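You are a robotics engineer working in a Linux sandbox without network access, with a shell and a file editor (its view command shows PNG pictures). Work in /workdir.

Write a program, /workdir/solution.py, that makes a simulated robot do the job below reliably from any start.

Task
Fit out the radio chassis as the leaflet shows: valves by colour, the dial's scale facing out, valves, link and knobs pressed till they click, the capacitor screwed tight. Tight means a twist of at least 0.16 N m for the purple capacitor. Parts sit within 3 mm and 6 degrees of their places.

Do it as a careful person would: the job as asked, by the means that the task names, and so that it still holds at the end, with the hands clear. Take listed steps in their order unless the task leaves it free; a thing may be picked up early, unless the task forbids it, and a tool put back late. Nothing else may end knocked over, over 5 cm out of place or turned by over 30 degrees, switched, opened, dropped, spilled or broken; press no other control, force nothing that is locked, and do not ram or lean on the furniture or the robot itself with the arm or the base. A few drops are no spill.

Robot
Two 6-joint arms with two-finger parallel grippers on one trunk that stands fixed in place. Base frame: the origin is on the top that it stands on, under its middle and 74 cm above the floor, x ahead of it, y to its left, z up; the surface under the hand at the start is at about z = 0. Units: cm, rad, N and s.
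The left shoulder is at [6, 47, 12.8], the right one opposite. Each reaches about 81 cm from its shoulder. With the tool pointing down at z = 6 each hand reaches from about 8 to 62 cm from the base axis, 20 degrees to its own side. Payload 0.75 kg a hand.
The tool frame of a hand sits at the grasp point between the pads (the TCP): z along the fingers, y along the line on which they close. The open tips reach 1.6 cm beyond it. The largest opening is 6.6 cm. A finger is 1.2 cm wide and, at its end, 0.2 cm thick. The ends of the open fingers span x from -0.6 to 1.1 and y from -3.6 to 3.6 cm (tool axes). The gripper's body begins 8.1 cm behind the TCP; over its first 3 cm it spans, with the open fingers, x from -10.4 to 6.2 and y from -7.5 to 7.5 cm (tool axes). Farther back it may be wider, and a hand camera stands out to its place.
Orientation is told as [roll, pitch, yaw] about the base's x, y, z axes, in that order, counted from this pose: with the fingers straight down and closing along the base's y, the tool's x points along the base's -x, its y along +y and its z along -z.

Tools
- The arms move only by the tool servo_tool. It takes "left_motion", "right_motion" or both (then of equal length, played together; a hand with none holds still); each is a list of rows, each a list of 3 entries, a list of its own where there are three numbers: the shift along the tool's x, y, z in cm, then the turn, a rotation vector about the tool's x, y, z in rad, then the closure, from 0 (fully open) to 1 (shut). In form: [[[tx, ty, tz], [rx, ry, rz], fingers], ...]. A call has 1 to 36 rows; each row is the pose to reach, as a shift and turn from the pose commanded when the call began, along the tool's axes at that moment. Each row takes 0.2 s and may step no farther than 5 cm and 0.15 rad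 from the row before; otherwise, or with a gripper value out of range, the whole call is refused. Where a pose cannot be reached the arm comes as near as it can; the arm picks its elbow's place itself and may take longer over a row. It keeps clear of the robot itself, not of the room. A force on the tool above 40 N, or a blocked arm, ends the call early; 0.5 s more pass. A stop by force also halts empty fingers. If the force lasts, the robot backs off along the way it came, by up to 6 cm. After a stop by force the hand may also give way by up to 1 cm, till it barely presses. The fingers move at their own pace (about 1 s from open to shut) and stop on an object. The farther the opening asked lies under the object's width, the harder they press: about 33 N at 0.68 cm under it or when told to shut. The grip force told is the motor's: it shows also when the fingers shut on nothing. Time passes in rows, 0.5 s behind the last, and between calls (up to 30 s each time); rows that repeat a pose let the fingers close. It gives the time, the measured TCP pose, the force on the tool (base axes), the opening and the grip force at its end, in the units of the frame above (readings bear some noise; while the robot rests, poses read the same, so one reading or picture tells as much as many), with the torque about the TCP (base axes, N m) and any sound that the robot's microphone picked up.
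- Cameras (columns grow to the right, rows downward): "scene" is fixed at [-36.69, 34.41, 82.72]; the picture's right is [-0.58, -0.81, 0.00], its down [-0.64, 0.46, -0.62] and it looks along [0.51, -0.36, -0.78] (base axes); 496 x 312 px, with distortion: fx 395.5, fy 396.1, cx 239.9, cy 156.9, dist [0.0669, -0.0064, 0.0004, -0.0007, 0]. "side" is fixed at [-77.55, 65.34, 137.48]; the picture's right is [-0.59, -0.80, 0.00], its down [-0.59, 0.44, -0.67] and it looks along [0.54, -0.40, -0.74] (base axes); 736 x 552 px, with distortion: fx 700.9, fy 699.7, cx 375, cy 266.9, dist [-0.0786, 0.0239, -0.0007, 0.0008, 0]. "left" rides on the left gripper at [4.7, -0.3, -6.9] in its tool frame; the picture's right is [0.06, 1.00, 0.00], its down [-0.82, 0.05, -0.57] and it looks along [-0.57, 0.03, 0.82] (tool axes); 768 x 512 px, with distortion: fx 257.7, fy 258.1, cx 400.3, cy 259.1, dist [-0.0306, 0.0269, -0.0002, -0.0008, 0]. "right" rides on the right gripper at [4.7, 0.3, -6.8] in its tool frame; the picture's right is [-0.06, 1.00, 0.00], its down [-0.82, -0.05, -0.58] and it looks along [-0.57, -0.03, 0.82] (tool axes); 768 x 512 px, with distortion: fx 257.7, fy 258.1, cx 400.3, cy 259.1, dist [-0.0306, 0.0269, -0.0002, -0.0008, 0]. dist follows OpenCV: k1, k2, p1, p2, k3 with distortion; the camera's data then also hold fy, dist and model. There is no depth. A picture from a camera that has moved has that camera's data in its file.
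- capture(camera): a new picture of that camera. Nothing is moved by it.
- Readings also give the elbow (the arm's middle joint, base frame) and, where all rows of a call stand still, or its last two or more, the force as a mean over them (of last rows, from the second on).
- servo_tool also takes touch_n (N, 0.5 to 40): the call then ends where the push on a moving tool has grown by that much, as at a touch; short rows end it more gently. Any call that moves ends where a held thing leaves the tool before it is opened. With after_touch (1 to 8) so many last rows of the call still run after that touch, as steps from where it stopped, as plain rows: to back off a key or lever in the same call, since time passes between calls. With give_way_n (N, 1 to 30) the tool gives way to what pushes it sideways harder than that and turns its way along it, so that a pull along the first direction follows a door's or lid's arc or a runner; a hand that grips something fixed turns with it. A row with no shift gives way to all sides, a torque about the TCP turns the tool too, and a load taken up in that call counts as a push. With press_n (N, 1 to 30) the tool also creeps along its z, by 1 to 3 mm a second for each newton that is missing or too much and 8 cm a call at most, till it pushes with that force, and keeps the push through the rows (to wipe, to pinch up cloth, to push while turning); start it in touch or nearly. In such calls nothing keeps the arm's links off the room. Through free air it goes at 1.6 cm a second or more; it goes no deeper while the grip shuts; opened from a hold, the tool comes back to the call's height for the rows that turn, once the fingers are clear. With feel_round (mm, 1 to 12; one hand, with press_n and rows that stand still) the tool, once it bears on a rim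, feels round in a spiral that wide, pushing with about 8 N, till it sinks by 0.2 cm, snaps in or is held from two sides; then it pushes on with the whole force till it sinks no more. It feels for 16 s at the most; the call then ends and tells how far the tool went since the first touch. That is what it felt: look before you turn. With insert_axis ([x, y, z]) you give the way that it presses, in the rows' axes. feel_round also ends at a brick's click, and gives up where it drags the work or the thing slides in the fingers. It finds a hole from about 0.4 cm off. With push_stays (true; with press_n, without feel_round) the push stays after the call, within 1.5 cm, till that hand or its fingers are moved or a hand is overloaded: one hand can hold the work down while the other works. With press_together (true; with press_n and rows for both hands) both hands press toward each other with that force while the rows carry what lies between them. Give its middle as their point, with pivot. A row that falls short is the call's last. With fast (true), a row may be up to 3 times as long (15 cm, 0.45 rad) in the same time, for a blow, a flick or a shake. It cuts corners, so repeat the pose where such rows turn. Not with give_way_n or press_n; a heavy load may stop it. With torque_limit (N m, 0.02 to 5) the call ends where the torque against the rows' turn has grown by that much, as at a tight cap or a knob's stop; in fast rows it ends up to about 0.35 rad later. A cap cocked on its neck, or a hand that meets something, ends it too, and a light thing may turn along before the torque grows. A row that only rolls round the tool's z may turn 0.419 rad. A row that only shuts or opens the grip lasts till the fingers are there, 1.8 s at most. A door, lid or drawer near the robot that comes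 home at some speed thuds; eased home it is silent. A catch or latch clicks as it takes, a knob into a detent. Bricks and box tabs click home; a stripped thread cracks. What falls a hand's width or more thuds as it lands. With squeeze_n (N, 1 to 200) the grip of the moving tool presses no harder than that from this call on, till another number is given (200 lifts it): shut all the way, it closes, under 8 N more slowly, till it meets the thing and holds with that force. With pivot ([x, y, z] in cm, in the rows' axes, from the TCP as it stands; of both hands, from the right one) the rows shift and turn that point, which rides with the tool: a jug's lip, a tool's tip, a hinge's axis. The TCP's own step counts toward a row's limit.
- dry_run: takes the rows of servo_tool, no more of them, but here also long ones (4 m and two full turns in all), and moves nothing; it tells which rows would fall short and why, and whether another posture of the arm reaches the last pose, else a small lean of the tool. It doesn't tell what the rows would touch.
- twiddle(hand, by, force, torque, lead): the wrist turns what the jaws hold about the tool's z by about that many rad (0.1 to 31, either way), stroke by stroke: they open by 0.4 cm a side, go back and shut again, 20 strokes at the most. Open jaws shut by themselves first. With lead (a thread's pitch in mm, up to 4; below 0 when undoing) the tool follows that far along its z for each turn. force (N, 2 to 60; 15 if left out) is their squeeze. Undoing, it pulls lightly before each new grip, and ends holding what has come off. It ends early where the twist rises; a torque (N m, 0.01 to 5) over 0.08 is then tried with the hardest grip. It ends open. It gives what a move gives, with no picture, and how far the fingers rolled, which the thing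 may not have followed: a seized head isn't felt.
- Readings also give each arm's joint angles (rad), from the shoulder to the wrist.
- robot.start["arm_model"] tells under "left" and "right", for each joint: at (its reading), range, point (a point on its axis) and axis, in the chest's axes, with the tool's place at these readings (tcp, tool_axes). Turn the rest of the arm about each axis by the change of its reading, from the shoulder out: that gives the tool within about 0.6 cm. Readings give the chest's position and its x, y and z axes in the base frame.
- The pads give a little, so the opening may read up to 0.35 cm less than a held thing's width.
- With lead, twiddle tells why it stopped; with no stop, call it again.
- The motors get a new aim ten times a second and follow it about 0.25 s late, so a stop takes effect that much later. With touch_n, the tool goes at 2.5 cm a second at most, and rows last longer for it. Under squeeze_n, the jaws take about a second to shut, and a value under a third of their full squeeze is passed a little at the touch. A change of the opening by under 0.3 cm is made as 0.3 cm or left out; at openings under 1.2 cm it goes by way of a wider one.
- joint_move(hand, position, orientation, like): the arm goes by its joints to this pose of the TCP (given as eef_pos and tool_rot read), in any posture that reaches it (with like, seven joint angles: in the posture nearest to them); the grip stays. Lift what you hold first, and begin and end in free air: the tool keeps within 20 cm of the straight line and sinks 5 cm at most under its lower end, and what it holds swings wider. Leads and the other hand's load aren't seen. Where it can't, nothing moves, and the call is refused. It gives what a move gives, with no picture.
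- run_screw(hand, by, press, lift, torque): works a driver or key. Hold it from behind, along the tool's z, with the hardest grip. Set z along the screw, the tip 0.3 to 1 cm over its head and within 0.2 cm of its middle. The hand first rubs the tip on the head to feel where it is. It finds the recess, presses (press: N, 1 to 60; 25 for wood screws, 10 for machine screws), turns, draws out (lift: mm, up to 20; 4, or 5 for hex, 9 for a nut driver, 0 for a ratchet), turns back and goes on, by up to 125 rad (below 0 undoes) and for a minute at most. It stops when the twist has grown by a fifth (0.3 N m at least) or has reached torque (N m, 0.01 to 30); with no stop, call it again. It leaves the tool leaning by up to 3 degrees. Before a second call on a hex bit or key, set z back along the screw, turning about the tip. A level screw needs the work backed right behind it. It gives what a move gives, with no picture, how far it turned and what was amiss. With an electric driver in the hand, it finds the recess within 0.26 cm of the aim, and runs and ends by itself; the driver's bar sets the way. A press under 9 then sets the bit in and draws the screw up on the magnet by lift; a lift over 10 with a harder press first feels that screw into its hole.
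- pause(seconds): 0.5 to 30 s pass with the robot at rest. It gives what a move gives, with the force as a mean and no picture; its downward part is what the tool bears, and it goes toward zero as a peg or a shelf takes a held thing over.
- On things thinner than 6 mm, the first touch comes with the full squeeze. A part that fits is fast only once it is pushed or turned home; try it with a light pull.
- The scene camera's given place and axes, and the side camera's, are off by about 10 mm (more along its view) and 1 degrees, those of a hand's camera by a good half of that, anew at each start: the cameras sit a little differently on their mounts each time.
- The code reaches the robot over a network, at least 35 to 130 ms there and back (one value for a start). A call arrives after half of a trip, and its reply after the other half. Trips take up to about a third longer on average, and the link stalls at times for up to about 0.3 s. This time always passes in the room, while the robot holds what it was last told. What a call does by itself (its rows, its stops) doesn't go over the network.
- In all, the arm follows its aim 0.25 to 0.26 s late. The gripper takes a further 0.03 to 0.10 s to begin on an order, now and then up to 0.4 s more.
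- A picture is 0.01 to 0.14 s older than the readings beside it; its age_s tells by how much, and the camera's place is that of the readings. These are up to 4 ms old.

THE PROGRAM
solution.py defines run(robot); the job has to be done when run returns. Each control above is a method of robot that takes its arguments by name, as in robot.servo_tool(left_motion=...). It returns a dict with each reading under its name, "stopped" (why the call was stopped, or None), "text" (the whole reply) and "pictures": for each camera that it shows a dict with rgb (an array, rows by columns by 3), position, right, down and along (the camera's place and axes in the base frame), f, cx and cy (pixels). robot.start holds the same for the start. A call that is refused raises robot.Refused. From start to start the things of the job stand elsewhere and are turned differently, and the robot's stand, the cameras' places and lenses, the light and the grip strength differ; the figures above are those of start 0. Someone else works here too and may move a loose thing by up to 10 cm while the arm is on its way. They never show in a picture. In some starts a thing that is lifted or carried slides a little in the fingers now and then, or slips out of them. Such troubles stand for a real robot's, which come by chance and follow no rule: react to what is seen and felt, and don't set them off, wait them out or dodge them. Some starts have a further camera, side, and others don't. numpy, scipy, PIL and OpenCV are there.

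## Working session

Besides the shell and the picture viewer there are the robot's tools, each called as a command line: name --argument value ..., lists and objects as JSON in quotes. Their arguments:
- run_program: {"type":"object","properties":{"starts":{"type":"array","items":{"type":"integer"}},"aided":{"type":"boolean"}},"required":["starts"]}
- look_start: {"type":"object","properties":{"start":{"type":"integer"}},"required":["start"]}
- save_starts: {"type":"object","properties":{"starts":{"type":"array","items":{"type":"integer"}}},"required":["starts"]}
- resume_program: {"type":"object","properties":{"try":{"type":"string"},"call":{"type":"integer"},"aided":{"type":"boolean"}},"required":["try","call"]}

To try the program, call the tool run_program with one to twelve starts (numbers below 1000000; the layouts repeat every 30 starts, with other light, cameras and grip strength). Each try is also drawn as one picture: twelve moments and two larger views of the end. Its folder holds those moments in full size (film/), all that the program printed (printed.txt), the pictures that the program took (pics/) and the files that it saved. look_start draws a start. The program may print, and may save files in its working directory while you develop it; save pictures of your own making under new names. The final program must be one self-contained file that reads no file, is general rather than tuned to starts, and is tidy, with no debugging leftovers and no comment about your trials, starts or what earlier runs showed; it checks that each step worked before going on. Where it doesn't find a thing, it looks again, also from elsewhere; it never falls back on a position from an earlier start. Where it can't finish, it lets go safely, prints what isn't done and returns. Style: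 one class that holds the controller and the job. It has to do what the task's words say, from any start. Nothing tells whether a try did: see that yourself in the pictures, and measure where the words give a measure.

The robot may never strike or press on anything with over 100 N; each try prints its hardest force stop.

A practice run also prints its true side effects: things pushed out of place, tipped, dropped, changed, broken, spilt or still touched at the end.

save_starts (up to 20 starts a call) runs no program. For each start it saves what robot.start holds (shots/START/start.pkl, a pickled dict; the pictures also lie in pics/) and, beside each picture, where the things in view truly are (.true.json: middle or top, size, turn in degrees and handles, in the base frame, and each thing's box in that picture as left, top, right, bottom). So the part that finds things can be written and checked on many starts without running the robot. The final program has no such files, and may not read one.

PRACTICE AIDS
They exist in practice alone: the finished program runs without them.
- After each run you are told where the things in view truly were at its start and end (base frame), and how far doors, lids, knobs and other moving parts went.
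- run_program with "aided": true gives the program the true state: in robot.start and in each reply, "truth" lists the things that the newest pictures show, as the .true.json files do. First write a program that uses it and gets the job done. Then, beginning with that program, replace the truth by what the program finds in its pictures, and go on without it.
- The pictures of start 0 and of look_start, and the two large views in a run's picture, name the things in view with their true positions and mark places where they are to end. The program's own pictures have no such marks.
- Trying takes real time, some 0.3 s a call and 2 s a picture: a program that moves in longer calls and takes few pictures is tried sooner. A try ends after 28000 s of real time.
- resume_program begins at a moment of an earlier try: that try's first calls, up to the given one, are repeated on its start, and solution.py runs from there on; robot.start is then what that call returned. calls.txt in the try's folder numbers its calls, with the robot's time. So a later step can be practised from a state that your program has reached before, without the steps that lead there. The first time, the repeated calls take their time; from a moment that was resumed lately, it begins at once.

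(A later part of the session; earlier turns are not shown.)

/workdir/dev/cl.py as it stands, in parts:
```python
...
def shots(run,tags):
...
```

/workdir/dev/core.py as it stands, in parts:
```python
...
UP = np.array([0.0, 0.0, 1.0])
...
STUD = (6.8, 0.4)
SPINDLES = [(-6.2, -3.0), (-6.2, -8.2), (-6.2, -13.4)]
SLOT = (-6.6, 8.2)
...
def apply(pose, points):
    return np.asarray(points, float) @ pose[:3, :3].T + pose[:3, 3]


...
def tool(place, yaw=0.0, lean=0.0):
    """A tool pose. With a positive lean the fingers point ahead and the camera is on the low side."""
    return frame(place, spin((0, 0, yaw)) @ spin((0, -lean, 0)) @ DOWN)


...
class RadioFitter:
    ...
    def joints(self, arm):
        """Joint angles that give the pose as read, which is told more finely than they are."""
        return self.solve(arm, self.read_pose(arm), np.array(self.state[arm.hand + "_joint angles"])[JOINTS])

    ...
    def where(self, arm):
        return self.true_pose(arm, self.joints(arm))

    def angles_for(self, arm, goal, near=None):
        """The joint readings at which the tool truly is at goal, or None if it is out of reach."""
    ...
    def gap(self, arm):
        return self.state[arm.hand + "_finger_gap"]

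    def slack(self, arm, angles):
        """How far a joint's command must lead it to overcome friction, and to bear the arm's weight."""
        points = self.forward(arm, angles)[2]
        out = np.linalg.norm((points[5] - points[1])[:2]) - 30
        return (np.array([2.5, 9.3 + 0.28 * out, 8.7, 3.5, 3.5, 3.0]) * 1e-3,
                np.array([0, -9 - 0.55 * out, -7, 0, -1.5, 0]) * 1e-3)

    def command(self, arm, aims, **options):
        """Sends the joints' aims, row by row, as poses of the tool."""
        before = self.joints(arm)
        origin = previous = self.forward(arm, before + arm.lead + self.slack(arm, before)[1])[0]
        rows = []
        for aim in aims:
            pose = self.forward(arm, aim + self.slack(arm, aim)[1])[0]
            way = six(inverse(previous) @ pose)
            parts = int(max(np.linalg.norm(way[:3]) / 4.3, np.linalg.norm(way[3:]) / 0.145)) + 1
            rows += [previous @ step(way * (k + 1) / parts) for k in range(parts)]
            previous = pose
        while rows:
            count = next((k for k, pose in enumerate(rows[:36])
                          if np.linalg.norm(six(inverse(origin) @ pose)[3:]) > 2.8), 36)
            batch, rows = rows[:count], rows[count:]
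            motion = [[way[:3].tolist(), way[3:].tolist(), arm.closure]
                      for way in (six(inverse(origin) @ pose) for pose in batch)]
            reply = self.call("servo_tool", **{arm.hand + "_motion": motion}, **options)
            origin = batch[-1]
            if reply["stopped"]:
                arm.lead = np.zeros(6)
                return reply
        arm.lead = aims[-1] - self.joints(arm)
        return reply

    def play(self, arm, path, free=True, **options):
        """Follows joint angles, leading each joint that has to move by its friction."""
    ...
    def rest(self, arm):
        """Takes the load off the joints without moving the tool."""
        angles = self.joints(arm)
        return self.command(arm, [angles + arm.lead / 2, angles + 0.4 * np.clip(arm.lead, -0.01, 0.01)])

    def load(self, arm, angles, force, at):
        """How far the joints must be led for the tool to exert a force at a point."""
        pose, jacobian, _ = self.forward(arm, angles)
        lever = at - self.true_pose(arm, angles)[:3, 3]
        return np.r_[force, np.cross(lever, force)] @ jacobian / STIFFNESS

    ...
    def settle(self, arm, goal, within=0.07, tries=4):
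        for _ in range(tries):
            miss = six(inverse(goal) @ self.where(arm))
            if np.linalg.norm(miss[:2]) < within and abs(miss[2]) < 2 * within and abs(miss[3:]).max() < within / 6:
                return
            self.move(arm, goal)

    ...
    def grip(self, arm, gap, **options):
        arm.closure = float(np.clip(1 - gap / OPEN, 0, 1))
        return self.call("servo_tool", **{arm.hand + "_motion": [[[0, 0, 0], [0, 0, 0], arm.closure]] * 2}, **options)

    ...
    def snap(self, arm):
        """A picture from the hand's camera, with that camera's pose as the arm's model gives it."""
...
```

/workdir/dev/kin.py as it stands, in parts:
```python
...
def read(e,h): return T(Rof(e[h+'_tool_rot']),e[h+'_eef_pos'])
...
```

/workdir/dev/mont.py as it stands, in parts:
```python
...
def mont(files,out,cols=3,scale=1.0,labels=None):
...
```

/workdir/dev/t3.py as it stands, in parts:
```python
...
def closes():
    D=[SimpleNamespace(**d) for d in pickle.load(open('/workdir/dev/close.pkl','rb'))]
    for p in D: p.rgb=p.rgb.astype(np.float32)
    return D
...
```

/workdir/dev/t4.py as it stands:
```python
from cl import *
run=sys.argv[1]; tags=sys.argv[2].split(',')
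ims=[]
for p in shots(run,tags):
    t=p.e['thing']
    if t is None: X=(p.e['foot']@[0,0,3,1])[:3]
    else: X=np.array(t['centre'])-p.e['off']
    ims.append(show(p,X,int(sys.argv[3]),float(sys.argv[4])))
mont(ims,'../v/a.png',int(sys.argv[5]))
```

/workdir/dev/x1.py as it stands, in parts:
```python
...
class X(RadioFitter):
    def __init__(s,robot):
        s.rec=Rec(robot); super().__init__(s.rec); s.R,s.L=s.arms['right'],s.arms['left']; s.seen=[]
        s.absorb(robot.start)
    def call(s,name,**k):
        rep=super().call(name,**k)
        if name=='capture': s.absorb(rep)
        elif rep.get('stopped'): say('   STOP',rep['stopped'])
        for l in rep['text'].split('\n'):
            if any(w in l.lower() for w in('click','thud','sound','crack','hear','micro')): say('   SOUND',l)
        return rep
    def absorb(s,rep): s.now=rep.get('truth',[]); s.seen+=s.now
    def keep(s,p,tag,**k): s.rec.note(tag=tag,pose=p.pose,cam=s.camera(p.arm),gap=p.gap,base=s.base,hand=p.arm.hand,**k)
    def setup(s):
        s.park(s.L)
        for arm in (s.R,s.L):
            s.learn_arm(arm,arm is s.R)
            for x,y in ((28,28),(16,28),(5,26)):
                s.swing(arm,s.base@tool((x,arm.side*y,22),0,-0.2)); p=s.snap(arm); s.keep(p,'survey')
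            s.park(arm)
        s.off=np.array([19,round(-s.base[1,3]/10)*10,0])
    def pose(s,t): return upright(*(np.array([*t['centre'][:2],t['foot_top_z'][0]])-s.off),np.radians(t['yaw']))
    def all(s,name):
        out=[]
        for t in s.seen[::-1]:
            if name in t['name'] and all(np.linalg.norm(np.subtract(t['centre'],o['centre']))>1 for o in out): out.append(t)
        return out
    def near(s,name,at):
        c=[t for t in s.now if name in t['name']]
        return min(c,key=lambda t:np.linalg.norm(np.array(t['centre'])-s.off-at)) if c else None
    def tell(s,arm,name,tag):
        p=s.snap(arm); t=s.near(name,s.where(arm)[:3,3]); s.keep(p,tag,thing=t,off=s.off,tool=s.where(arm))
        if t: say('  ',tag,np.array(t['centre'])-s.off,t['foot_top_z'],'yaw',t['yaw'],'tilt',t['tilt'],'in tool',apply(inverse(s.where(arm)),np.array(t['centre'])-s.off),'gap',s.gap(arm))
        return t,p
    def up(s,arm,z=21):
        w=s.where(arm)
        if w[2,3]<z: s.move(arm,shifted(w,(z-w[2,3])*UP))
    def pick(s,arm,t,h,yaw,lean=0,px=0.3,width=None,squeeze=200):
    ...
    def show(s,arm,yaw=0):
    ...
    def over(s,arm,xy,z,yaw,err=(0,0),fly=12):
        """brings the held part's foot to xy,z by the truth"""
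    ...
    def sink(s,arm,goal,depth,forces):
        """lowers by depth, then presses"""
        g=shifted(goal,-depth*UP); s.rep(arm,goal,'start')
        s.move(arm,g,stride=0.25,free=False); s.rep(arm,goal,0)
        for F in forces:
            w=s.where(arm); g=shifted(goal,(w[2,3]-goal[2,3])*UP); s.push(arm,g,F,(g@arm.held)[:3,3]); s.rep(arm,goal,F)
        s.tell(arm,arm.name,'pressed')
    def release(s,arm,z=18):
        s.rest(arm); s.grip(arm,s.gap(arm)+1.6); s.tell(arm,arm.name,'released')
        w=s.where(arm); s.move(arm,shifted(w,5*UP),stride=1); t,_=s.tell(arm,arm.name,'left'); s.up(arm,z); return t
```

View /workdir/v/a.png

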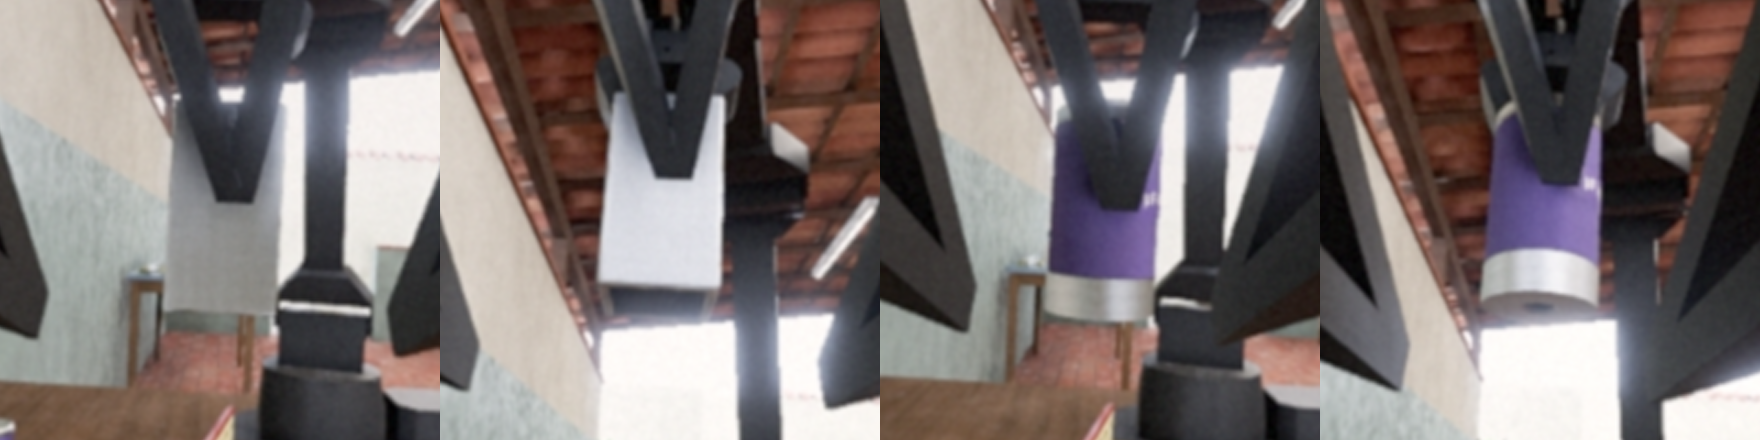

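```bash
cd /workdir; python - <<'E'
s=open('dev/x1.py').read()
s=s.replace("""        if name=='capture': s.absorb(rep)
""","""        if name!='capture':
            with open('state.pkl','ab') as f: pickle.dump((s.rec.n,{k:v for k,v in vars(s).items() if k in('base','arms','off','seen')}),f)
        if name=='capture': s.absorb(rep)
""")
s=s.replace("""        s.rec=Rec(robot); super().__init__(s.rec); s.R,s.L=s.arms['right'],s.arms['left']; s.seen=[]
        s.absorb(robot.start)
""","""        s.rec=Rec(robot)
        if resume:
            with open(f'/workdir/runs/{resume[0]}/state.pkl','rb') as f:
                while True:
                    n,d=pickle.load(f)
                    if n>=resume[1]: break
            vars(s).update(d); s.robot=s.rec; s.state=robot.start
            for a in s.arms.values(): a.lead=a.lead*0
        else: super().__init__(s.rec); s.seen=[]
        s.R,s.L=s.arms['right'],s.arms['left']
        s.absorb(robot.start)
""").replace("def __init__(s,robot):","def __init__(s,robot,resume=None):")
open('dev/x1.py','w').write(s)
E
cat > solution.py <<'E'
import sys; sys.path.insert(0,'/workdir/dev')
from x1 import *
def wrap(a,p): return (a+p/2)%p-p/2
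def run(robot):
    s=X(robot); s.setup(); R,L=s.R,s.L; rad=np.radians
    t=s.all('capacitor')[0]; s.pick(R,t,5.0,0,px=0)
    g=s.over(R,STUD,6.2,np.pi/2); s.sink(R,g,1.4,[4]); s.rest(R); say('call',s.rec.n)
    for k in range(3):
        rep=s.call('twiddle',hand='right',by=12,force=30,torque=0.22,lead=1.5); say(rep['text'][:900]); s.tell(R,'capacitor','twiddled'); s.rep(R,g,'tw')
    R.lead*=0; s.grip(R,5); s.up(R,18)
    t=s.all('dial plate')[0]; s.pick(R,t,4.9,rad(t['yaw']+180),width=1.5); s.show(R,np.pi/2)
    g=s.over(R,SLOT,8,np.pi/2); s.sink(R,g,3.0,[4,8]); s.release(R)
    for i,t in enumerate(s.all('knob')):
        s.pick(R,t,2.0,0)
        if i==0: s.show(R)
        g=s.over(R,SPINDLES[i],6.8,0,err=(0.1*i,0)); s.sink(R,g,1.2,[4,8,12,16,20,25]); s.release(R)
E
```

```text
(no output)
```

run_program --starts '[0]' --aided true

```text
start 0: the program crashed; ended at 282 s after 100 calls; force stops 0; side effects: chassis dial is still touched; picture: runs/010_start0/film.png
truly, at the start (base frame, cm): copper valve shield middle [3.0, 23.7, 3.3], turned -117.0 degrees; square coil can middle [31.8, -20.0, 2.9], turned -96.0 degrees; square coil can middle [24.5, -24.5, 2.9], turned -68.0 degrees; tuning dial plate middle [16.6, -32.8, 3.4], turned -101.0 degrees; red radio valve middle [22.4, 27.7, 4.8], turned -94.0 degrees; yellow radio valve middle [29.0, 33.4, 5.4], turned -94.0 degrees; green radio valve middle [22.9, 33.8, 4.5], turned -94.0 degrees; blue radio valve middle [28.2, 21.1, 5.2], turned -94.0 degrees; white radio valve middle [28.6, 27.2, 5.8], turned -94.0 degrees; voltage link middle [22.0, 21.5, 2.5], turned -94.0 degrees; purple capacitor middle [34.2, -30.1, 3.0], turned -115.0 degrees; radio knob middle [8.7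, -22.3, 1.0], turned -96.0 degrees; radio knob middle [16.9, -20.2, 1.0], turned -98.0 degrees; radio knob middle [5.0, -30.0, 1.0], turned -110.0 degrees; radio chassis middle [19.0, 0.0, 4.6], turned -90.0 degrees; radio leaflet middle [49.4, 0.7, 13.3], turned -77.0 degrees
truly, at the end (base frame, cm): copper valve shield middle [3.0, 23.7, 3.3], turned -117.0 degrees; square coil can middle [31.8, -20.0, 2.9], turned -96.0 degrees; square coil can middle [24.5, -24.5, 2.9], turned -68.0 degrees; tuning dial plate middle [16.9, -3.5, 22.3], turned -90.0 degrees; red radio valve middle [22.4, 27.7, 4.8], turned -94.0 degrees; yellow radio valve middle [29.0, 33.4, 5.4], turned -94.0 degrees; green radio valve middle [22.9, 33.8, 4.5], turned -94.0 degrees; blue radio valve middle [28.2, 21.1, 5.2], turned -94.0 degrees; white radio valve middle [28.6, 27.2, 5.8], turned -94.0 degrees; voltage link middle [22.0, 21.5, 2.5], turned -94.0 degrees; purple capacitor middle [25.8, 0.4, 7.4], turned -31.0 degrees; radio knob middle [8.7, -22.3, 1.0], turned -96.0 degrees; radio knob middle [16.9, -20.2, 1.0], turned -98.0 degrees; radio knob middle [5.0, -30.0, 1.0], turned -110.0 degrees; radio chassis middle [19.0, 0.0, 4.6], turned -90.0 degrees; valve block middle [25.5, 27.5, 1.0], turned -94.0 degrees
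Traceback (most recent call last):
  File "solution.py", line 12, in run
    g=s.over(R,SLOT,8,np.pi/2); s.sink(R,g,3.0,[4,8]); s.release(R)
  File "/workdir/dev/x1.py", line 79, in over
    s.swing(arm,shifted(goal,(max(z,fly)-z)*UP)); s.move(arm,goal); s.settle(arm,goal)
    ~~~~~~~^^^^^^^^^^^^^^^^^^^^^^^^^^^^^^^^^^^^^
  File "/workdir/dev/core.py", line 383, in swing
    raise Trouble("the place is out of reach")
core.Trouble: the place is out of reach
```

```bash
cd /workdir; cut -c1-330 runs/010_start0/say.txt | sed 's/  */ /g' | grep -v -e around -e gripped -e ' force \[' -e ' close' -e '^left' -e '^chest' -e elbow; grep -n twiddle runs/010_start0/calls.txt; cd dev;  python t4.py ../runs/010_start0 side 170 2 4
```

```text
PICK purple capacitor right [ 15.2 -30.1 0. ] 0 0
 grip 3.08 33.2 [ 0. 0. -0.01 -0. 0. 0.11]
 held [ 15.3 -29.9 15.2] [12.1, 18.2] yaw -115.0 tilt 0 in tool [-0.1 0.13 1.96] gap 3.08
 over [6.8 0.6 9.4] [6.4, 12.4] yaw -25.0 tilt 1 in tool [-0.11 0.06 1.87] gap 3.08
 over [7. 0.5 9.3] [6.2, 12.3] yaw -25.0 tilt 1 in tool [-0.12 0. 1.86] gap 3.08
 F start foot [6.85 0.27 6.15] rot [-0.06 0. -0.01] f [-2.3, -6.4, -0.9] m [0.03, 0.02, 0.01] lead [ 2. 15. -9. -3. 3. 3.] gap 3.08
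 F 0 foot [6.83 0.31 4.76] rot [-0.18 -0.12 -0.1 ] f [0.7, 1.2, 1.9] m [-0.13, 0.09, -0.03] lead [ 2. 14. 12. -0. -8. -1.] gap 3.08
 F 4 foot [6.87 0.31 4.66] rot [-0.07 0.05 -0.17] f [0.8, 1.7, 7.1] m [-0.05, -0.36, -0.02] lead [ 2. 21. 14. 6. 0. -1.] gap 3.08
 pressed [6.8 0.4 7.8] [4.8, 10.8] yaw -25.0 tilt 0 in tool [-0.14 0.08 1.88] gap 3.08
call 72
time: 154.7
right_eef_pos: [26.12, 0.29, 9.49]
right_tool_rot: [0.03, -0.021, -1.466]
right_contact_force: [-0.2, -0.5, -0.1]
right_mean force: [-0.95, -2.16, -0.92]
right_moment: [-0.1, 0.0, 0.01]
right_finger_gap: 4.75
right_grasp_force: 0.1
right_joint angles: [1.182, 0.599, 0.0, 1.133, -0.035, 1.414, 2.653]
fingers rolled: 10.297
strokes: 8
 twiddled [6.8 0.4 7.6] [4.6, 10.6] yaw 107.0 tilt 0 in tool [-0.08 -0.09 2.23] gap 4.75
 F tw foot [6.89 0.51 4.81] rot [ 0.33 2.42 -175.08] f [-0.2, -0.5, -0.1] m [-0.1, 0.0, 0.01] lead [ 1. 4. 4. 2. 0. -1.] gap 4.75
time: 219.0
right_eef_pos: [26.26, 0.18, 8.87]
right_tool_rot: [0.033, -0.028, -1.428]
right_contact_force: [-1.8, -4.7, -0.8]
right_mean force: [-2.01, -4.3, -0.89]
right_moment: [-0.07, 0.0, 0.02]
right_finger_gap: 6.61
right_grasp_force: 0.0
right_joint angles: [1.182, 0.604, 0.0, 1.143, -0.044, 1.4, 2.616]
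fingers rolled: 6.301
strokes: 6
 twiddled [6.8 0.4 7.5] [4.5, 10.5] yaw 109.0 tilt 0 in tool [ 0.06 -0.22 1.71] gap 6.61
 F tw foot [7.06 0.38 4.18] rot [ 0.71 1.91 -172.94] f [-1.8, -4.7, -0.8] m [-0.07, 0.0, 0.02] lead [ 1. 4. 4. 2. 0. -1.] gap 6.61
 STOP the twist at the wrist rose to the torque asked for
time: 244.7
right_eef_pos: [26.19, 0.15, 8.68]
right_tool_rot: [-0.028, -0.037, 0.096]
right_contact_force: [-0.4, -4.4, -0.8]
right_mean force: [-1.37, -3.33, -0.55]
right_moment: [0.14, 0.02, -0.04]
right_finger_gap: 4.75
right_grasp_force: 0.1
right_joint angles: [1.185, 0.604, 0.0, 1.152, -0.045, 1.395, 1.096]
fingers rolled: 2.321
strokes: 3
stopped: the twist at the wrist rose to the torque asked for
 twiddled [6.8 0.4 7.4] [4.4, 10.4] yaw -31.0 tilt 0 in tool [0.16 0.08 1.61] gap 4.75
 F tw foot [7.01 0.37 3.99] rot [ 0.35 0.54 -86.15] f [-0.4, -4.4, -0.8] m [0.14, 0.02, -0.04] lead [ 1. 4. 4. 2. 0. -1.] gap 4.75
PICK tuning dial plate right [ -2.4 -32.8 0.6] 1.3788101090755203 0
 grip 0.27 33.1 [-0.08 -0.02 -0.16 -0.01 -0. -0.01]
 held [ -2.4 -32.9 14.7] [11.9, 17.5] yaw -101.0 tilt 0 in tool [ 0.29 -0.02 2.19] gap 0.27
73:73 154.7 s twiddle
75:75 219.0 s twiddle
77:77 244.7 s twiddle
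```

View /workdir/v/a.png

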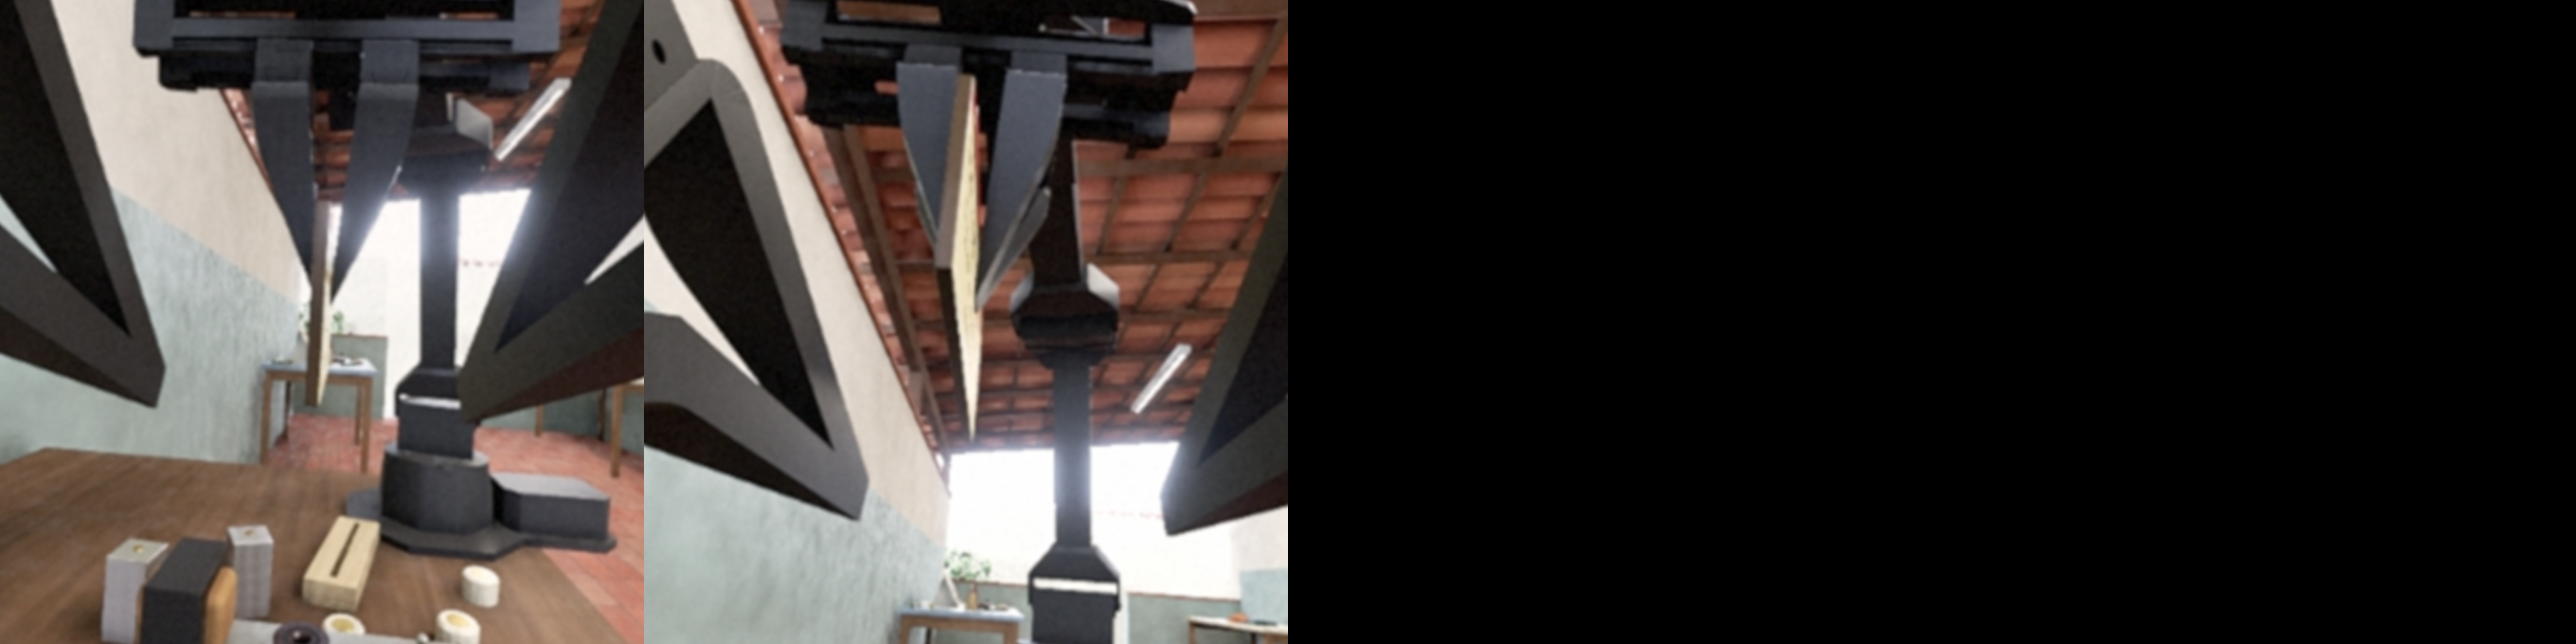

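```bash
cd /workdir; cat > solution.py <<'E'
import sys; sys.path.insert(0,'/workdir/dev')
from x1 import *
def run(robot):
    s=X(robot,('010_start0',72)); R,L=s.R,s.L; rad=np.radians
    z=s.where(R)[2,3]; out=np.array(STUD)-apply(s.base,R.points[0])[:2]; az=np.arctan2(out[1],out[0])
    def at(turn,z): return tool((*STUD,z),az-turn)
    def path(a,b,z,F,stride=0.14):
        q=s.joints(R); P=[]
        for t in np.linspace(a,b,int(abs(b-a)/stride)+2)[1:]:
            q=s.angles_for(R,at(t,z),q); P.append(q)
        return P
    def turn_now(): w=s.where(R); return s.joints(R)[5]
    def roll(b,F,stride=0.14,**o):
        a=turn_now()+s.joints(R)[0]*0; P=path(a,b,z,F,stride)
        if not F: return s.play(R,P)
        aims=[]
        for q in P:
            load=s.load(R,q,-F*UP,np.array([*STUD,5])); sense=np.clip(load/0.003,-1,1); sense[5]=1
            aims.append(q+load+sense*s.slack(R,q)[0])
        return s.command(R,aims,**o)
    say('roll',s.joints(R)[5],s.angles_for(R,at(0,z))[5],s.angles_for(R,at(1,z))[5])
    for k in range(5):
        rep=roll(2.8,4,torque_limit=0.1); s.rep(R,s.where(R),'stroke'); say('roll',turn_now()); s.tell(R,'capacitor','turn')
        if rep['stopped']: break
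        s.rest(R); s.grip(R,4.6); roll(-2.8,0); s.settle(R,at(-2.8,z)); s.grip(R,0,squeeze_n=10); say('grip',s.gap(R),s.state['right_grasp_force'])
    s.rest(R); s.grip(R,4.6); s.tell(R,'capacitor','opened'); roll(-1,0); s.settle(R,at(-1,z)); s.grip(R,0,squeeze_n=200)
    for k in range(26):
        s.call('servo_tool',right_motion=[[[0,0,0],[0,0,0.03],1]]); t=None
        if k%2: p=s.snap(R); t=s.near('capacitor',np.array([*STUD,7]))
        say(k,round(turn_now()*1e3),s.state['right_moment'][2],t and (t['yaw'],t['foot_top_z']))
    R.lead*=0; s.grip(R,5); s.up(R,18)
    t=s.all('dial plate')[0]; s.pick(R,t,4.9,rad(t['yaw']+180),0.4,width=1.5)
    g=s.over(R,SLOT,8,np.pi/2,fly=11); s.sink(R,g,3.4,[4,8]); s.release(R,15)
    for i,t in enumerate(s.all('knob')):
        s.pick(R,t,2.0,0)
        if i==0: s.show(R)
        g=s.over(R,SPINDLES[i],6.8,0,err=(0.1*i,0)); s.sink(R,g,1.2,[4,8,12,16,20,25]); s.release(R)
E
```

```text
(no output)
```

resume_program --try "010_start0" --call 72 --aided true

```text
start 0: the program ran to its end; ended at 396 s after 243 calls; force stops 5, the hardest at 58 N; side effects: none; picture: runs/011_start0/film.png
truly, at the start (base frame, cm): copper valve shield middle [3.0, 23.7, 3.3], turned -117.0 degrees; square coil can middle [31.8, -20.0, 2.9], turned -96.0 degrees; square coil can middle [24.5, -24.5, 2.9], turned -68.0 degrees; tuning dial plate middle [16.6, -32.8, 3.4], turned -101.0 degrees; red radio valve middle [22.4, 27.7, 4.8], turned -94.0 degrees; yellow radio valve middle [29.0, 33.4, 5.4], turned -94.0 degrees; green radio valve middle [22.9, 33.8, 4.5], turned -94.0 degrees; blue radio valve middle [28.2, 21.1, 5.2], turned -94.0 degrees; white radio valve middle [28.6, 27.2, 5.8], turned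 -94.0 degrees; voltage link middle [22.0, 21.5, 2.5], turned -94.0 degrees; purple capacitor middle [34.2, -30.1, 3.0], turned -115.0 degrees; radio knob middle [8.7, -22.3, 1.0], turned -96.0 degrees; radio knob middle [16.9, -20.2, 1.0], turned -98.0 degrees; radio knob middle [5.0, -30.0, 1.0], turned -110.0 degrees; radio chassis middle [19.0, 0.0, 4.6], turned -90.0 degrees; radio leaflet middle [49.4, 0.7, 13.3], turned -77.0 degrees
truly, at the end (base frame, cm): copper valve shield middle [3.0, 23.7, 3.3], turned -117.0 degrees; square coil can middle [31.8, -20.0, 2.9], turned -96.0 degrees; square coil can middle [24.5, -24.5, 2.9], turned -68.0 degrees; tuning dial plate middle [12.4, 8.3, 8.2], turned -90.0 degrees; red radio valve middle [22.4, 27.7, 4.8], turned -94.0 degrees; yellow radio valve middle [29.0, 33.4, 5.4], turned -94.0 degrees; green radio valve middle [22.9, 33.8, 4.5], turned -94.0 degrees; blue radio valve middle [28.2, 21.1, 5.2], turned -94.0 degrees; white radio valve middle [28.6, 27.2, 5.8], turned -94.0 degrees; voltage link middle [22.0, 21.5, 2.5], turned -94.0 degrees; purple capacitor middle [25.8, 0.4, 7.4], turned -40.0 degrees; radio knob middle [12.8, -13.4, 5.7], turned -97.0 degrees; radio knob middle [14.2, -19.0, 1.0], turned -101.0 degrees; radio knob middle [12.8, -3.0, 5.7], turned -112.0 degrees; radio chassis middle [19.0, 0.0, 4.6], turned -90.0 degrees; valve block middle [25.5, 27.5, 1.0], turned -94.0 degrees
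```

```bash
cd /workdir; cut -c1-230 runs/011_start0/say.txt | sed 's/  */ /g' | grep -v -e ' force \[' -e ' close' -e '^left' -e '^chest' -e elbow;  cd dev;  python t4.py ../runs/011_start0 side 70 3 4
```

```text
roll -0.4153084532966253 0.002913756775771577 1.0026640315243975
 F stroke foot [6.89 0.49 4.52] rot [0. 0. 0.] f [0.9, 1.5, 8.2] m [0.09, -0.34, 0.04] lead [ 5. 23. 9. -1. 10. 14.] gap 3.08
roll 2.7914886422946514
 turn [6.8 0.4 7.7] [4.7, 10.7] yaw 151.0 tilt 0 in tool [-0.09 -0.09 1.84] gap 3.08
grip 3.12 8.5
 F stroke foot [6.86 0.39 4.15] rot [0. 0. 0.] f [1.3, 0.0, 3.7] m [0.18, -0.15, 0.03] lead [ 3. 18. 6. 3. 11. 12.] gap 3.12
roll 2.7941472700198884
 turn [6.8 0.4 7.6] [4.6, 10.6] yaw -171.0 tilt 0 in tool [-0.01 -0.07 1.58] gap 3.12
grip 3.12 8.2
 F stroke foot [6.85 0.34 4.27] rot [0. 0. 0.] f [1.6, 0.5, 6.5] m [0.05, -0.01, 0.09] lead [ 3. 17. 12. 2. 3. 7.] gap 3.12
roll 2.799139241317953
 turn [6.8 0.4 7.5] [4.5, 10.5] yaw -128.0 tilt 0 in tool [ 0.02 -0.07 1.8 ] gap 3.12
grip 3.12 7.8
 STOP stopped in row 17 (right hand): the torque grew by the amount asked; the commanded pose is now the measured one
 F stroke foot [6.51 0.94 4.31] rot [0. 0. 0.] f [1.1, 2.4, -1.4] m [-0.09, -0.04, -0.06] lead [0. 0. 0. 0. 0. 0.] gap 3.04
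roll 2.1207604902883883
 turn [6.8 0.4 7.4] [4.4, 10.4] yaw -25.0 tilt 0 in tool [-0.58 -0.05 1.93] gap 3.04
 opened [6.8 0.4 7.4] [4.4, 10.4] yaw -25.0 tilt 0 in tool [-0.53 -0.02 1.95] gap 4.64
0 -989 0.19 None
1 -966 0.27 (-27.0, [4.4, 10.4])
2 -937 0.26 None
3 -907 0.28 (-30.0, [4.4, 10.4])
4 -880 0.28 None
5 -851 0.34 (-33.0, [4.4, 10.4])
6 -825 0.3 None
7 -798 0.33 (-35.0, [4.4, 10.4])
8 -765 0.31 None
9 -735 0.36 (-38.0, [4.4, 10.4])
10 -703 0.3 None
11 -685 0.43 (-40.0, [4.4, 10.4])
12 -660 0.48 None
13 -632 0.5 (-40.0, [4.4, 10.4])
14 -614 0.59 None
15 -572 0.49 (-40.0, [4.4, 10.4])
16 -539 0.42 None
17 -503 0.4 (-40.0, [4.4, 10.4])
18 -469 0.34 None
19 -433 0.33 (-40.0, [4.4, 10.4])
20 -399 0.28 None
21 -363 0.27 (-40.0, [4.4, 10.4])
22 -343 0.29 None
23 -316 0.33 (-40.0, [4.4, 10.4])
24 -296 0.41 None
25 -268 0.49 (-40.0, [4.4, 10.4])
PICK tuning dial plate right [ -2.4 -32.8 0.6] 1.3788101090755203 0.4
 around [ -2.4 -32.8 3.4] [0.6, 6.1] yaw -101.0 tilt 0 in tool [1.06 0.05 1.92] gap 3.34
 grip 0.27 33.5 [-0. 0.09 0.05 -0.41 -0.16 -0.37]
 gripped [ -2.5 -32.8 3.4] [0.6, 6.1] yaw -101.0 tilt 1 in tool [1.09 0.05 1.86] gap 0.27
 held [ -2.4 -32.8 14.7] [11.9, 17.5] yaw -101.0 tilt 0 in tool [1.04 0.03 1.94] gap 0.27
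 over [-6.7 8.3 10.9] [8.1, 13.7] yaw -90.0 tilt 1 in tool [1.03 0.01 1.79] gap 0.27
 over [-6.6 8.1 10.7] [7.9, 13.5] yaw -90.0 tilt 1 in tool [1.12 0.03 1.78] gap 0.27
 F start foot [-6.53 8.32 7.98] rot [ 0.05 0.27 -0.05] f [-1.7, -7.3, -1.7] m [0.14, -0.03, 0.0] lead [ 2. 15. -7. -4. 2. 3.] gap 0.27
 F 0 foot [-6.39 8.58 5.37] rot [ 0.86 -0.49 -0.06] f [0.1, -3.4, 8.9] m [0.1, 0.04, -0.02] lead [ 1. 25. 17. 5. -5. -8.] gap 0.27
 F 4 foot [-6.43 8.35 5.32] rot [ 0.4 -0.4 0. ] f [0.7, 0.5, 9.7] m [0.47, -0.01, -0.03] lead [-1. 27. 6. 2. 25. -2.] gap 0.27
 F 8 foot [-6.45 8.18 5.29] rot [ 0. -0.31 0.01] f [-0.8, 2.6, 14.3] m [0.16, -0.08, -0.02] lead [-1. 36. 14. -1. 24. -2.] gap 0.27
 pressed [-6.6 8.3 8.2] [4.2, 12.2] yaw -90.0 tilt 13 in tool [0.91 0.08 1.82] gap 0.27
 released [-6.6 8.3 8.2] [4.2, 12.2] yaw -90.0 tilt 13 in tool [0.88 0.07 1.81] gap 1.86
 left [-6.6 8.3 8.2] [4.2, 12.2] yaw -90.0 tilt 13 in tool [2.84 0.11 6.39] gap 1.86
PICK radio knob right [-14. -30. 0.] 0 0
 around [-14. -30. 1.] [0.0, 2.0] yaw -110.0 tilt 0 in tool [0.24 0.02 1. ] gap 4.67
 grip 2.62 32.9 [-0.02 -0.03 0.05 0.05 -0.07 -0.11]
 gripped [-14.1 -30.2 1. ] [0.0, 2.0] yaw -112.0 tilt 0 in tool [ 0.36 -0.15 0.95] gap 2.62
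 held [-14. -30.1 13.1] [12.1, 14.2] yaw -112.0 tilt 0 in tool [ 0.32 -0.14 1.01] gap 2.62
 over [-6.4 -3.1 7.9] [6.9, 8.9] yaw -112.0 tilt 0 in tool [ 0.42 -0.08 0.86] gap 2.62
 over [-6.2 -3. 7.7] [6.7, 8.8] yaw -112.0 tilt 1 in tool [ 0.41 -0.03 0.91] gap 2.62
 F start foot [-6.06 -2.92 6.65] rot [0. 0. 0.] f [0.0, 0.1, -2.8] m [0.02, 0.0, 0.0] lead [ -1. -13. -8. -4. -1. -0.] gap 2.62
 F 0 foot [-5.99 -3.02 5.66] rot [-0. -0.25 -0.01] f [0.5, 2.2, 3.0] m [-0.1, 0.05, 0.0] lead [-2. 18. 5. 1. -4. -2.] gap 2.62
 F 4 foot [-5.99 -3.01 5.63] rot [ 0.11 -0.14 -0.07] f [1.4, 1.8, 7.2] m [-0.04, 0.02, -0.03] lead [ 1. 24. 7. 5. 4. -1.] gap 2.62
 F 8 foot [-5.99 -2.97 5.6 ] rot [ 0.22 0.09 -0.36] f [1.5, 1.8, 10.8] m [-0.07, 0.04, -0.03] lead [ 3. 30. 12. 3. 4. -2.] gap 2.62
 F 12 foot [-6.03 -2.95 4.86] rot [-0.13 0.25 -0.39] f [2.1, 8.0, 4.3] m [0.0, 0.0, -0.02] lead [ 3. 23. 13. 3. 13. -2.] gap 2.62
 SOUND heard: snap
 F 16 foot [-6.01 -2.9 4.65] rot [ 0.1 0.35 -0.23] f [1.3, 3.1, 19.1] m [-0.04, -0.21, 0.04] lead [ 4. 37. 25. 2. 1. 3.] gap 2.62
 F 20 foot [-6. -2.91 4.65] rot [ 0.1 0.41 -0.35] f [1.1, 2.4, 30.8] m [-0.16, 0.06, 0.02] lead [ 5. 47. 33. 2. -6. 2.] gap 2.62
 F 25 foot [-6. -2.9 4.65] rot [ 0.22 0.41 -0.35] f [2.3, 1.5, 31.0] m [0.07, -0.01, 0.05] lead [ 5. 56. 37. 3. -4. 3.] gap 2.62
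 pressed [-6.2 -3. 5.7] [4.7, 6.7] yaw -112.0 tilt 0 in tool [ 0.48 -0.05 0.9 ] gap 2.62
 released [-6.2 -3. 5.7] [4.7, 6.7] yaw -112.0 tilt 0 in tool [ 0.45 -0.05 0.87] gap 4.22
 left [-6.2 -3. 5.7] [4.7, 6.7] yaw -112.0 tilt 0 in tool [ 0.23 -0.02 5.85] gap 4.22
PICK radio knob right [ -2.1 -20.2 0. ] 0 0
 STOP stopped in row 7 (right hand): the force on the tool passed its limit at 48 N (the readings are from after the stop); the commanded pose is now the measured one
 STOP stopped in row 2 (right hand): the force on the tool passed its limit at 56 N (the readings are from after the stop); the commanded pose is now the measured one
 STOP stopped in row 2 (right hand): the force on the tool passed its limit at 54 N (the readings are from after the stop); the commanded pose is now the measured one
 STOP stopped in row 2 (right hand): the force on the tool passed its limit at 49 N (the readings are from after the stop); the commanded pose is now the measured one
 STOP stopped in row 2 (right hand): the force on the tool passed its limit at 58 N (the readings are from after the stop); the commanded pose is now the measured one
 around [ -4.8 -19. 1. ] [0.0, 2.0] yaw -101.0 tilt 0 in tool [ 0.34 -0.04 3.48] gap 4.67
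 grip 0.0 23.6 [ 0.03 0.05 -0. -0.11 0.06 0.06]
 gripped [ -4.8 -19. 1. ] [0.0, 2.0] yaw -101.0 tilt 0 in tool [ 0.31 -0.1 3.48] gap 0.0
 held [ -4.8 -19. 1. ] [0.0, 2.0] yaw -101.0 tilt 0 in tool [ 0.34 -0.09 12.81] gap 0.0
 over [-6.2 -3. 5.7] [4.7, 6.7] yaw -112.0 tilt 0 in tool [0.45 5.11 5.85] gap 0.0
 over [-6.2 -3. 5.7] [4.7, 6.7] yaw -112.0 tilt 0 in tool [ 0.6 10.21 8.26] gap 0.0
 F start foot [ -5.98 -18.67 11.4 ] rot [0.41 0.01 0.08] f [-0.8, -3.3, -1.6] m [-0.11, 0.08, -0.03] lead [ 2. 9. -9. -4. -2. 3.] gap 0.0
 F 0 foot [ -5.95 -18.65 10.1 ] rot [0.12 0.04 0.09] f [0.1, 0.5, 1.4] m [-0.13, 0.0, -0.03] lead [ 4. 10. 9. -5. -3. 7.] gap 0.0
 F 4 foot [ -6.01 -18.8 9.76] rot [-0.52 0.21 -0.28] f [1.0, 0.7, 1.0] m [0.06, -0.07, 0.05] lead [ 1. 7. 9. 3. 2. -3.] gap 0.0
 F 8 foot [ -6.13 -19.09 9.2 ] rot [-1.21 0.55 -0.37] f [0.5, 1.1, 2.4] m [-0.11, -0.02, 0.03] lead [ 2. 8. 9. 4. -3. -4.] gap 0.0
 F 12 foot [ -6.22 -19.28 8.39] rot [-1.9 0.81 -0.37] f [0.0, 0.9, 1.8] m [-0.13, 0.03, 0.0] lead [ 2. 6. 12. 4. -7. -3.] gap 0.0
 F 16 foot [ -6.31 -19.51 7.32] rot [-2.59 1.07 -0.44] f [-0.1, 1.0, 2.2] m [-0.09, 0.01, 0.03] lead [ 2. 4. 14. 5. -10. -4.] gap 0.0
 F 20 foot [ -6.53 -19.69 5.99] rot [-2.61 1.37 -0.58] f [0.2, 0.5, 1.8] m [-0.03, 0.02, 0.03] lead [ 0. 9. 8. 1. -1. -5.] gap 0.0
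 F 25 foot [ -6.64 -20.06 4.47] rot [-3.36 1.61 -0.63] f [0.3, 1.4, 3.2] m [-0.15, 0.0, 0.0] lead [ 1. 10. 10. 2. -7. -4.] gap 0.0
 pressed [ -4.8 -19. 1. ] [0.0, 2.0] yaw -101.0 tilt 0 in tool [-1.56 1.06 7.89] gap 0.0
 released [ -4.8 -19. 1. ] [0.0, 2.0] yaw -101.0 tilt 0 in tool [-1.61 1.05 7.85] gap 1.6
 left [ -4.8 -19. 1. ] [0.0, 2.0] yaw -101.0 tilt 0 in tool [-1.6 1.17 12.91] gap 1.6
PICK radio knob right [-10.3 -22.3 0. ] 0 0
 around [-10.3 -22.3 1. ] [0.0, 2.0] yaw -96.0 tilt 0 in tool [0.34 0.14 1. ] gap 4.71
 grip 2.77 32.5 [-0.07 -0.04 -0.01 0.06 -0.22 0.12]
 gripped [-10.4 -22.6 1. ] [0.0, 2.0] yaw -97.0 tilt 0 in tool [ 0.51 -0.12 1.01] gap 2.77
 held [-10.5 -22.4 13. ] [12.0, 14.0] yaw -96.0 tilt 0 in tool [ 0.4 -0.12 1. ] gap 2.77
 over [ -6.4 -13.6 7.7] [6.7, 8.7] yaw -97.0 tilt 0 in tool [ 0.59 -0.05 0.97] gap 2.77
 over [ -6. -13.4 7.7] [6.7, 8.8] yaw -97.0 tilt 0 in tool [ 0.53 -0.08 1.02] gap 2.77
 F start foot [ -5.88 -13.14 6.71] rot [0. 0. 0.] f [1.2, 5.5, -1.5] m [0.11, -0.02, 0.02] lead [ -0. -11. 9. 4. 3. -1.] gap 2.77
 F 0 foot [ -6.02 -13.15 5.69] rot [-0.01 0.42 -0. ] f [-0.7, 0.5, 3.8] m [-0.15, -0.01, -0.02] lead [ 0. 12. 10. -5. -8. 4.] gap 2.77
 F 4 foot [ -6.11 -13.18 5.51] rot [-0.13 0.31 -0.13] f [-0.4, 4.0, 2.9] m [-0.05, 0.0, -0.09] lead [-3. 13. 10. -3. 2. -3.] gap 2.77
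 F 8 foot [ -6.09 -13.19 5.17] rot [-0.14 0.41 -0.21] f [1.2, 5.5, 3.3] m [-0.09, -0.03, -0.02] lead [-2. 16. 11. -2. 6. -1.] gap 2.77
 F 12 foot [ -6.11 -13.18 4.83] rot [-0.26 0.45 -0.34] f [1.5, 5.9, 12.5] m [-0.11, 0.06, 0.01] lead [-2. 19. 18. -1. 2. -4.] gap 2.77
 SOUND heard: snap
 F 16 foot [ -6.1 -13.15 4.72] rot [-0.14 0.45 -0.24] f [1.0, 3.6, 22.2] m [-0.07, 0.1, 0.0] lead [-2. 29. 26. -0. -5. -1.] gap 2.77
 F 20 foot [ -6.09 -13.14 4.63] rot [0.15 0.43 0.04] f [1.8, 3.1, 25.2] m [-0.09, 0.21, 0.01] lead [-1. 37. 27. -0. -0. 5.] gap 2.77
 F 25 foot [ -6.08 -13.14 4.55] rot [0.26 0.54 0.03] f [2.3, 3.2, 25.7] m [-0.05, 0.11, 0.08] lead [ 1. 44. 31. -2. 0. 8.] gap 2.77
 pressed [ -6.2 -13.4 5.7] [4.7, 6.7] yaw -97.0 tilt 0 in tool [ 0.53 -0.08 0.86] gap 2.77
 released [ -6.2 -13.4 5.7] [4.7, 6.7] yaw -97.0 tilt 0 in tool [ 0.44 -0.08 0.84] gap 4.37
 left [ -6.2 -13.4 5.7] [4.7, 6.7] yaw -97.0 tilt 0 in tool [ 0.44 -0.08 5.81] gap 4.37
```

View /workdir/v/a.png

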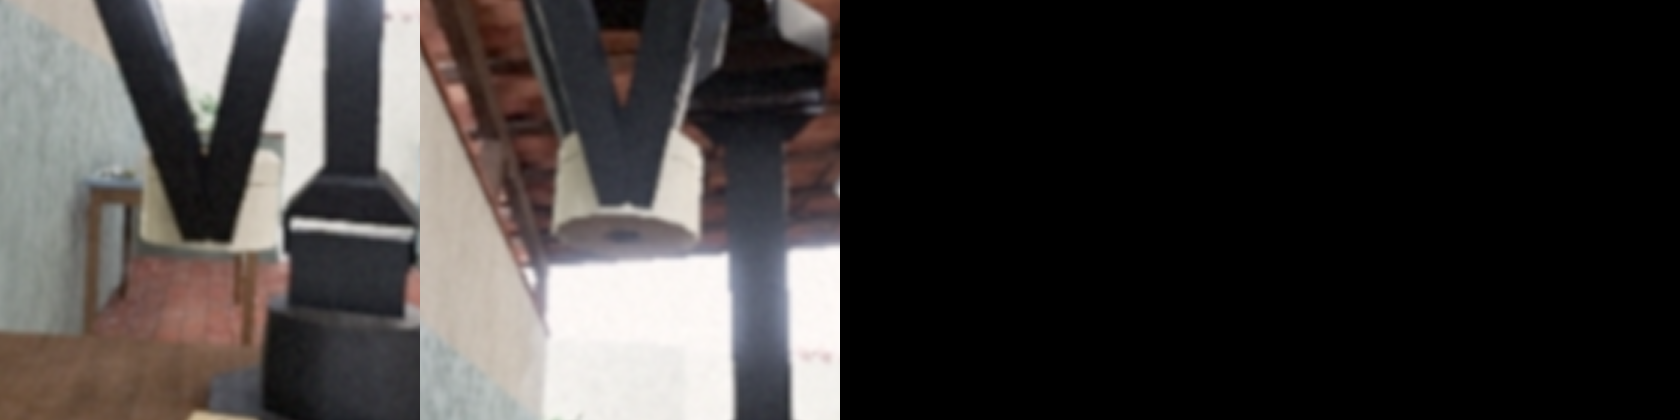

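```bash
cd /workdir/dev; cat > t7.py <<'E'
from cl import *
ims=[]
for p in shots('../runs/011_start0',['over','pressed','left']):
    t=p.e['thing']
    if t and 'dial' in t['name']:
        ims.append(np.ascontiguousarray(p.rgb[::-1,::-1,::-1].clip(0,255).astype(np.uint8)))
mont(ims,'../v/a.png',2,1.2)
E
python t7.py
```

```text
(no output)
```

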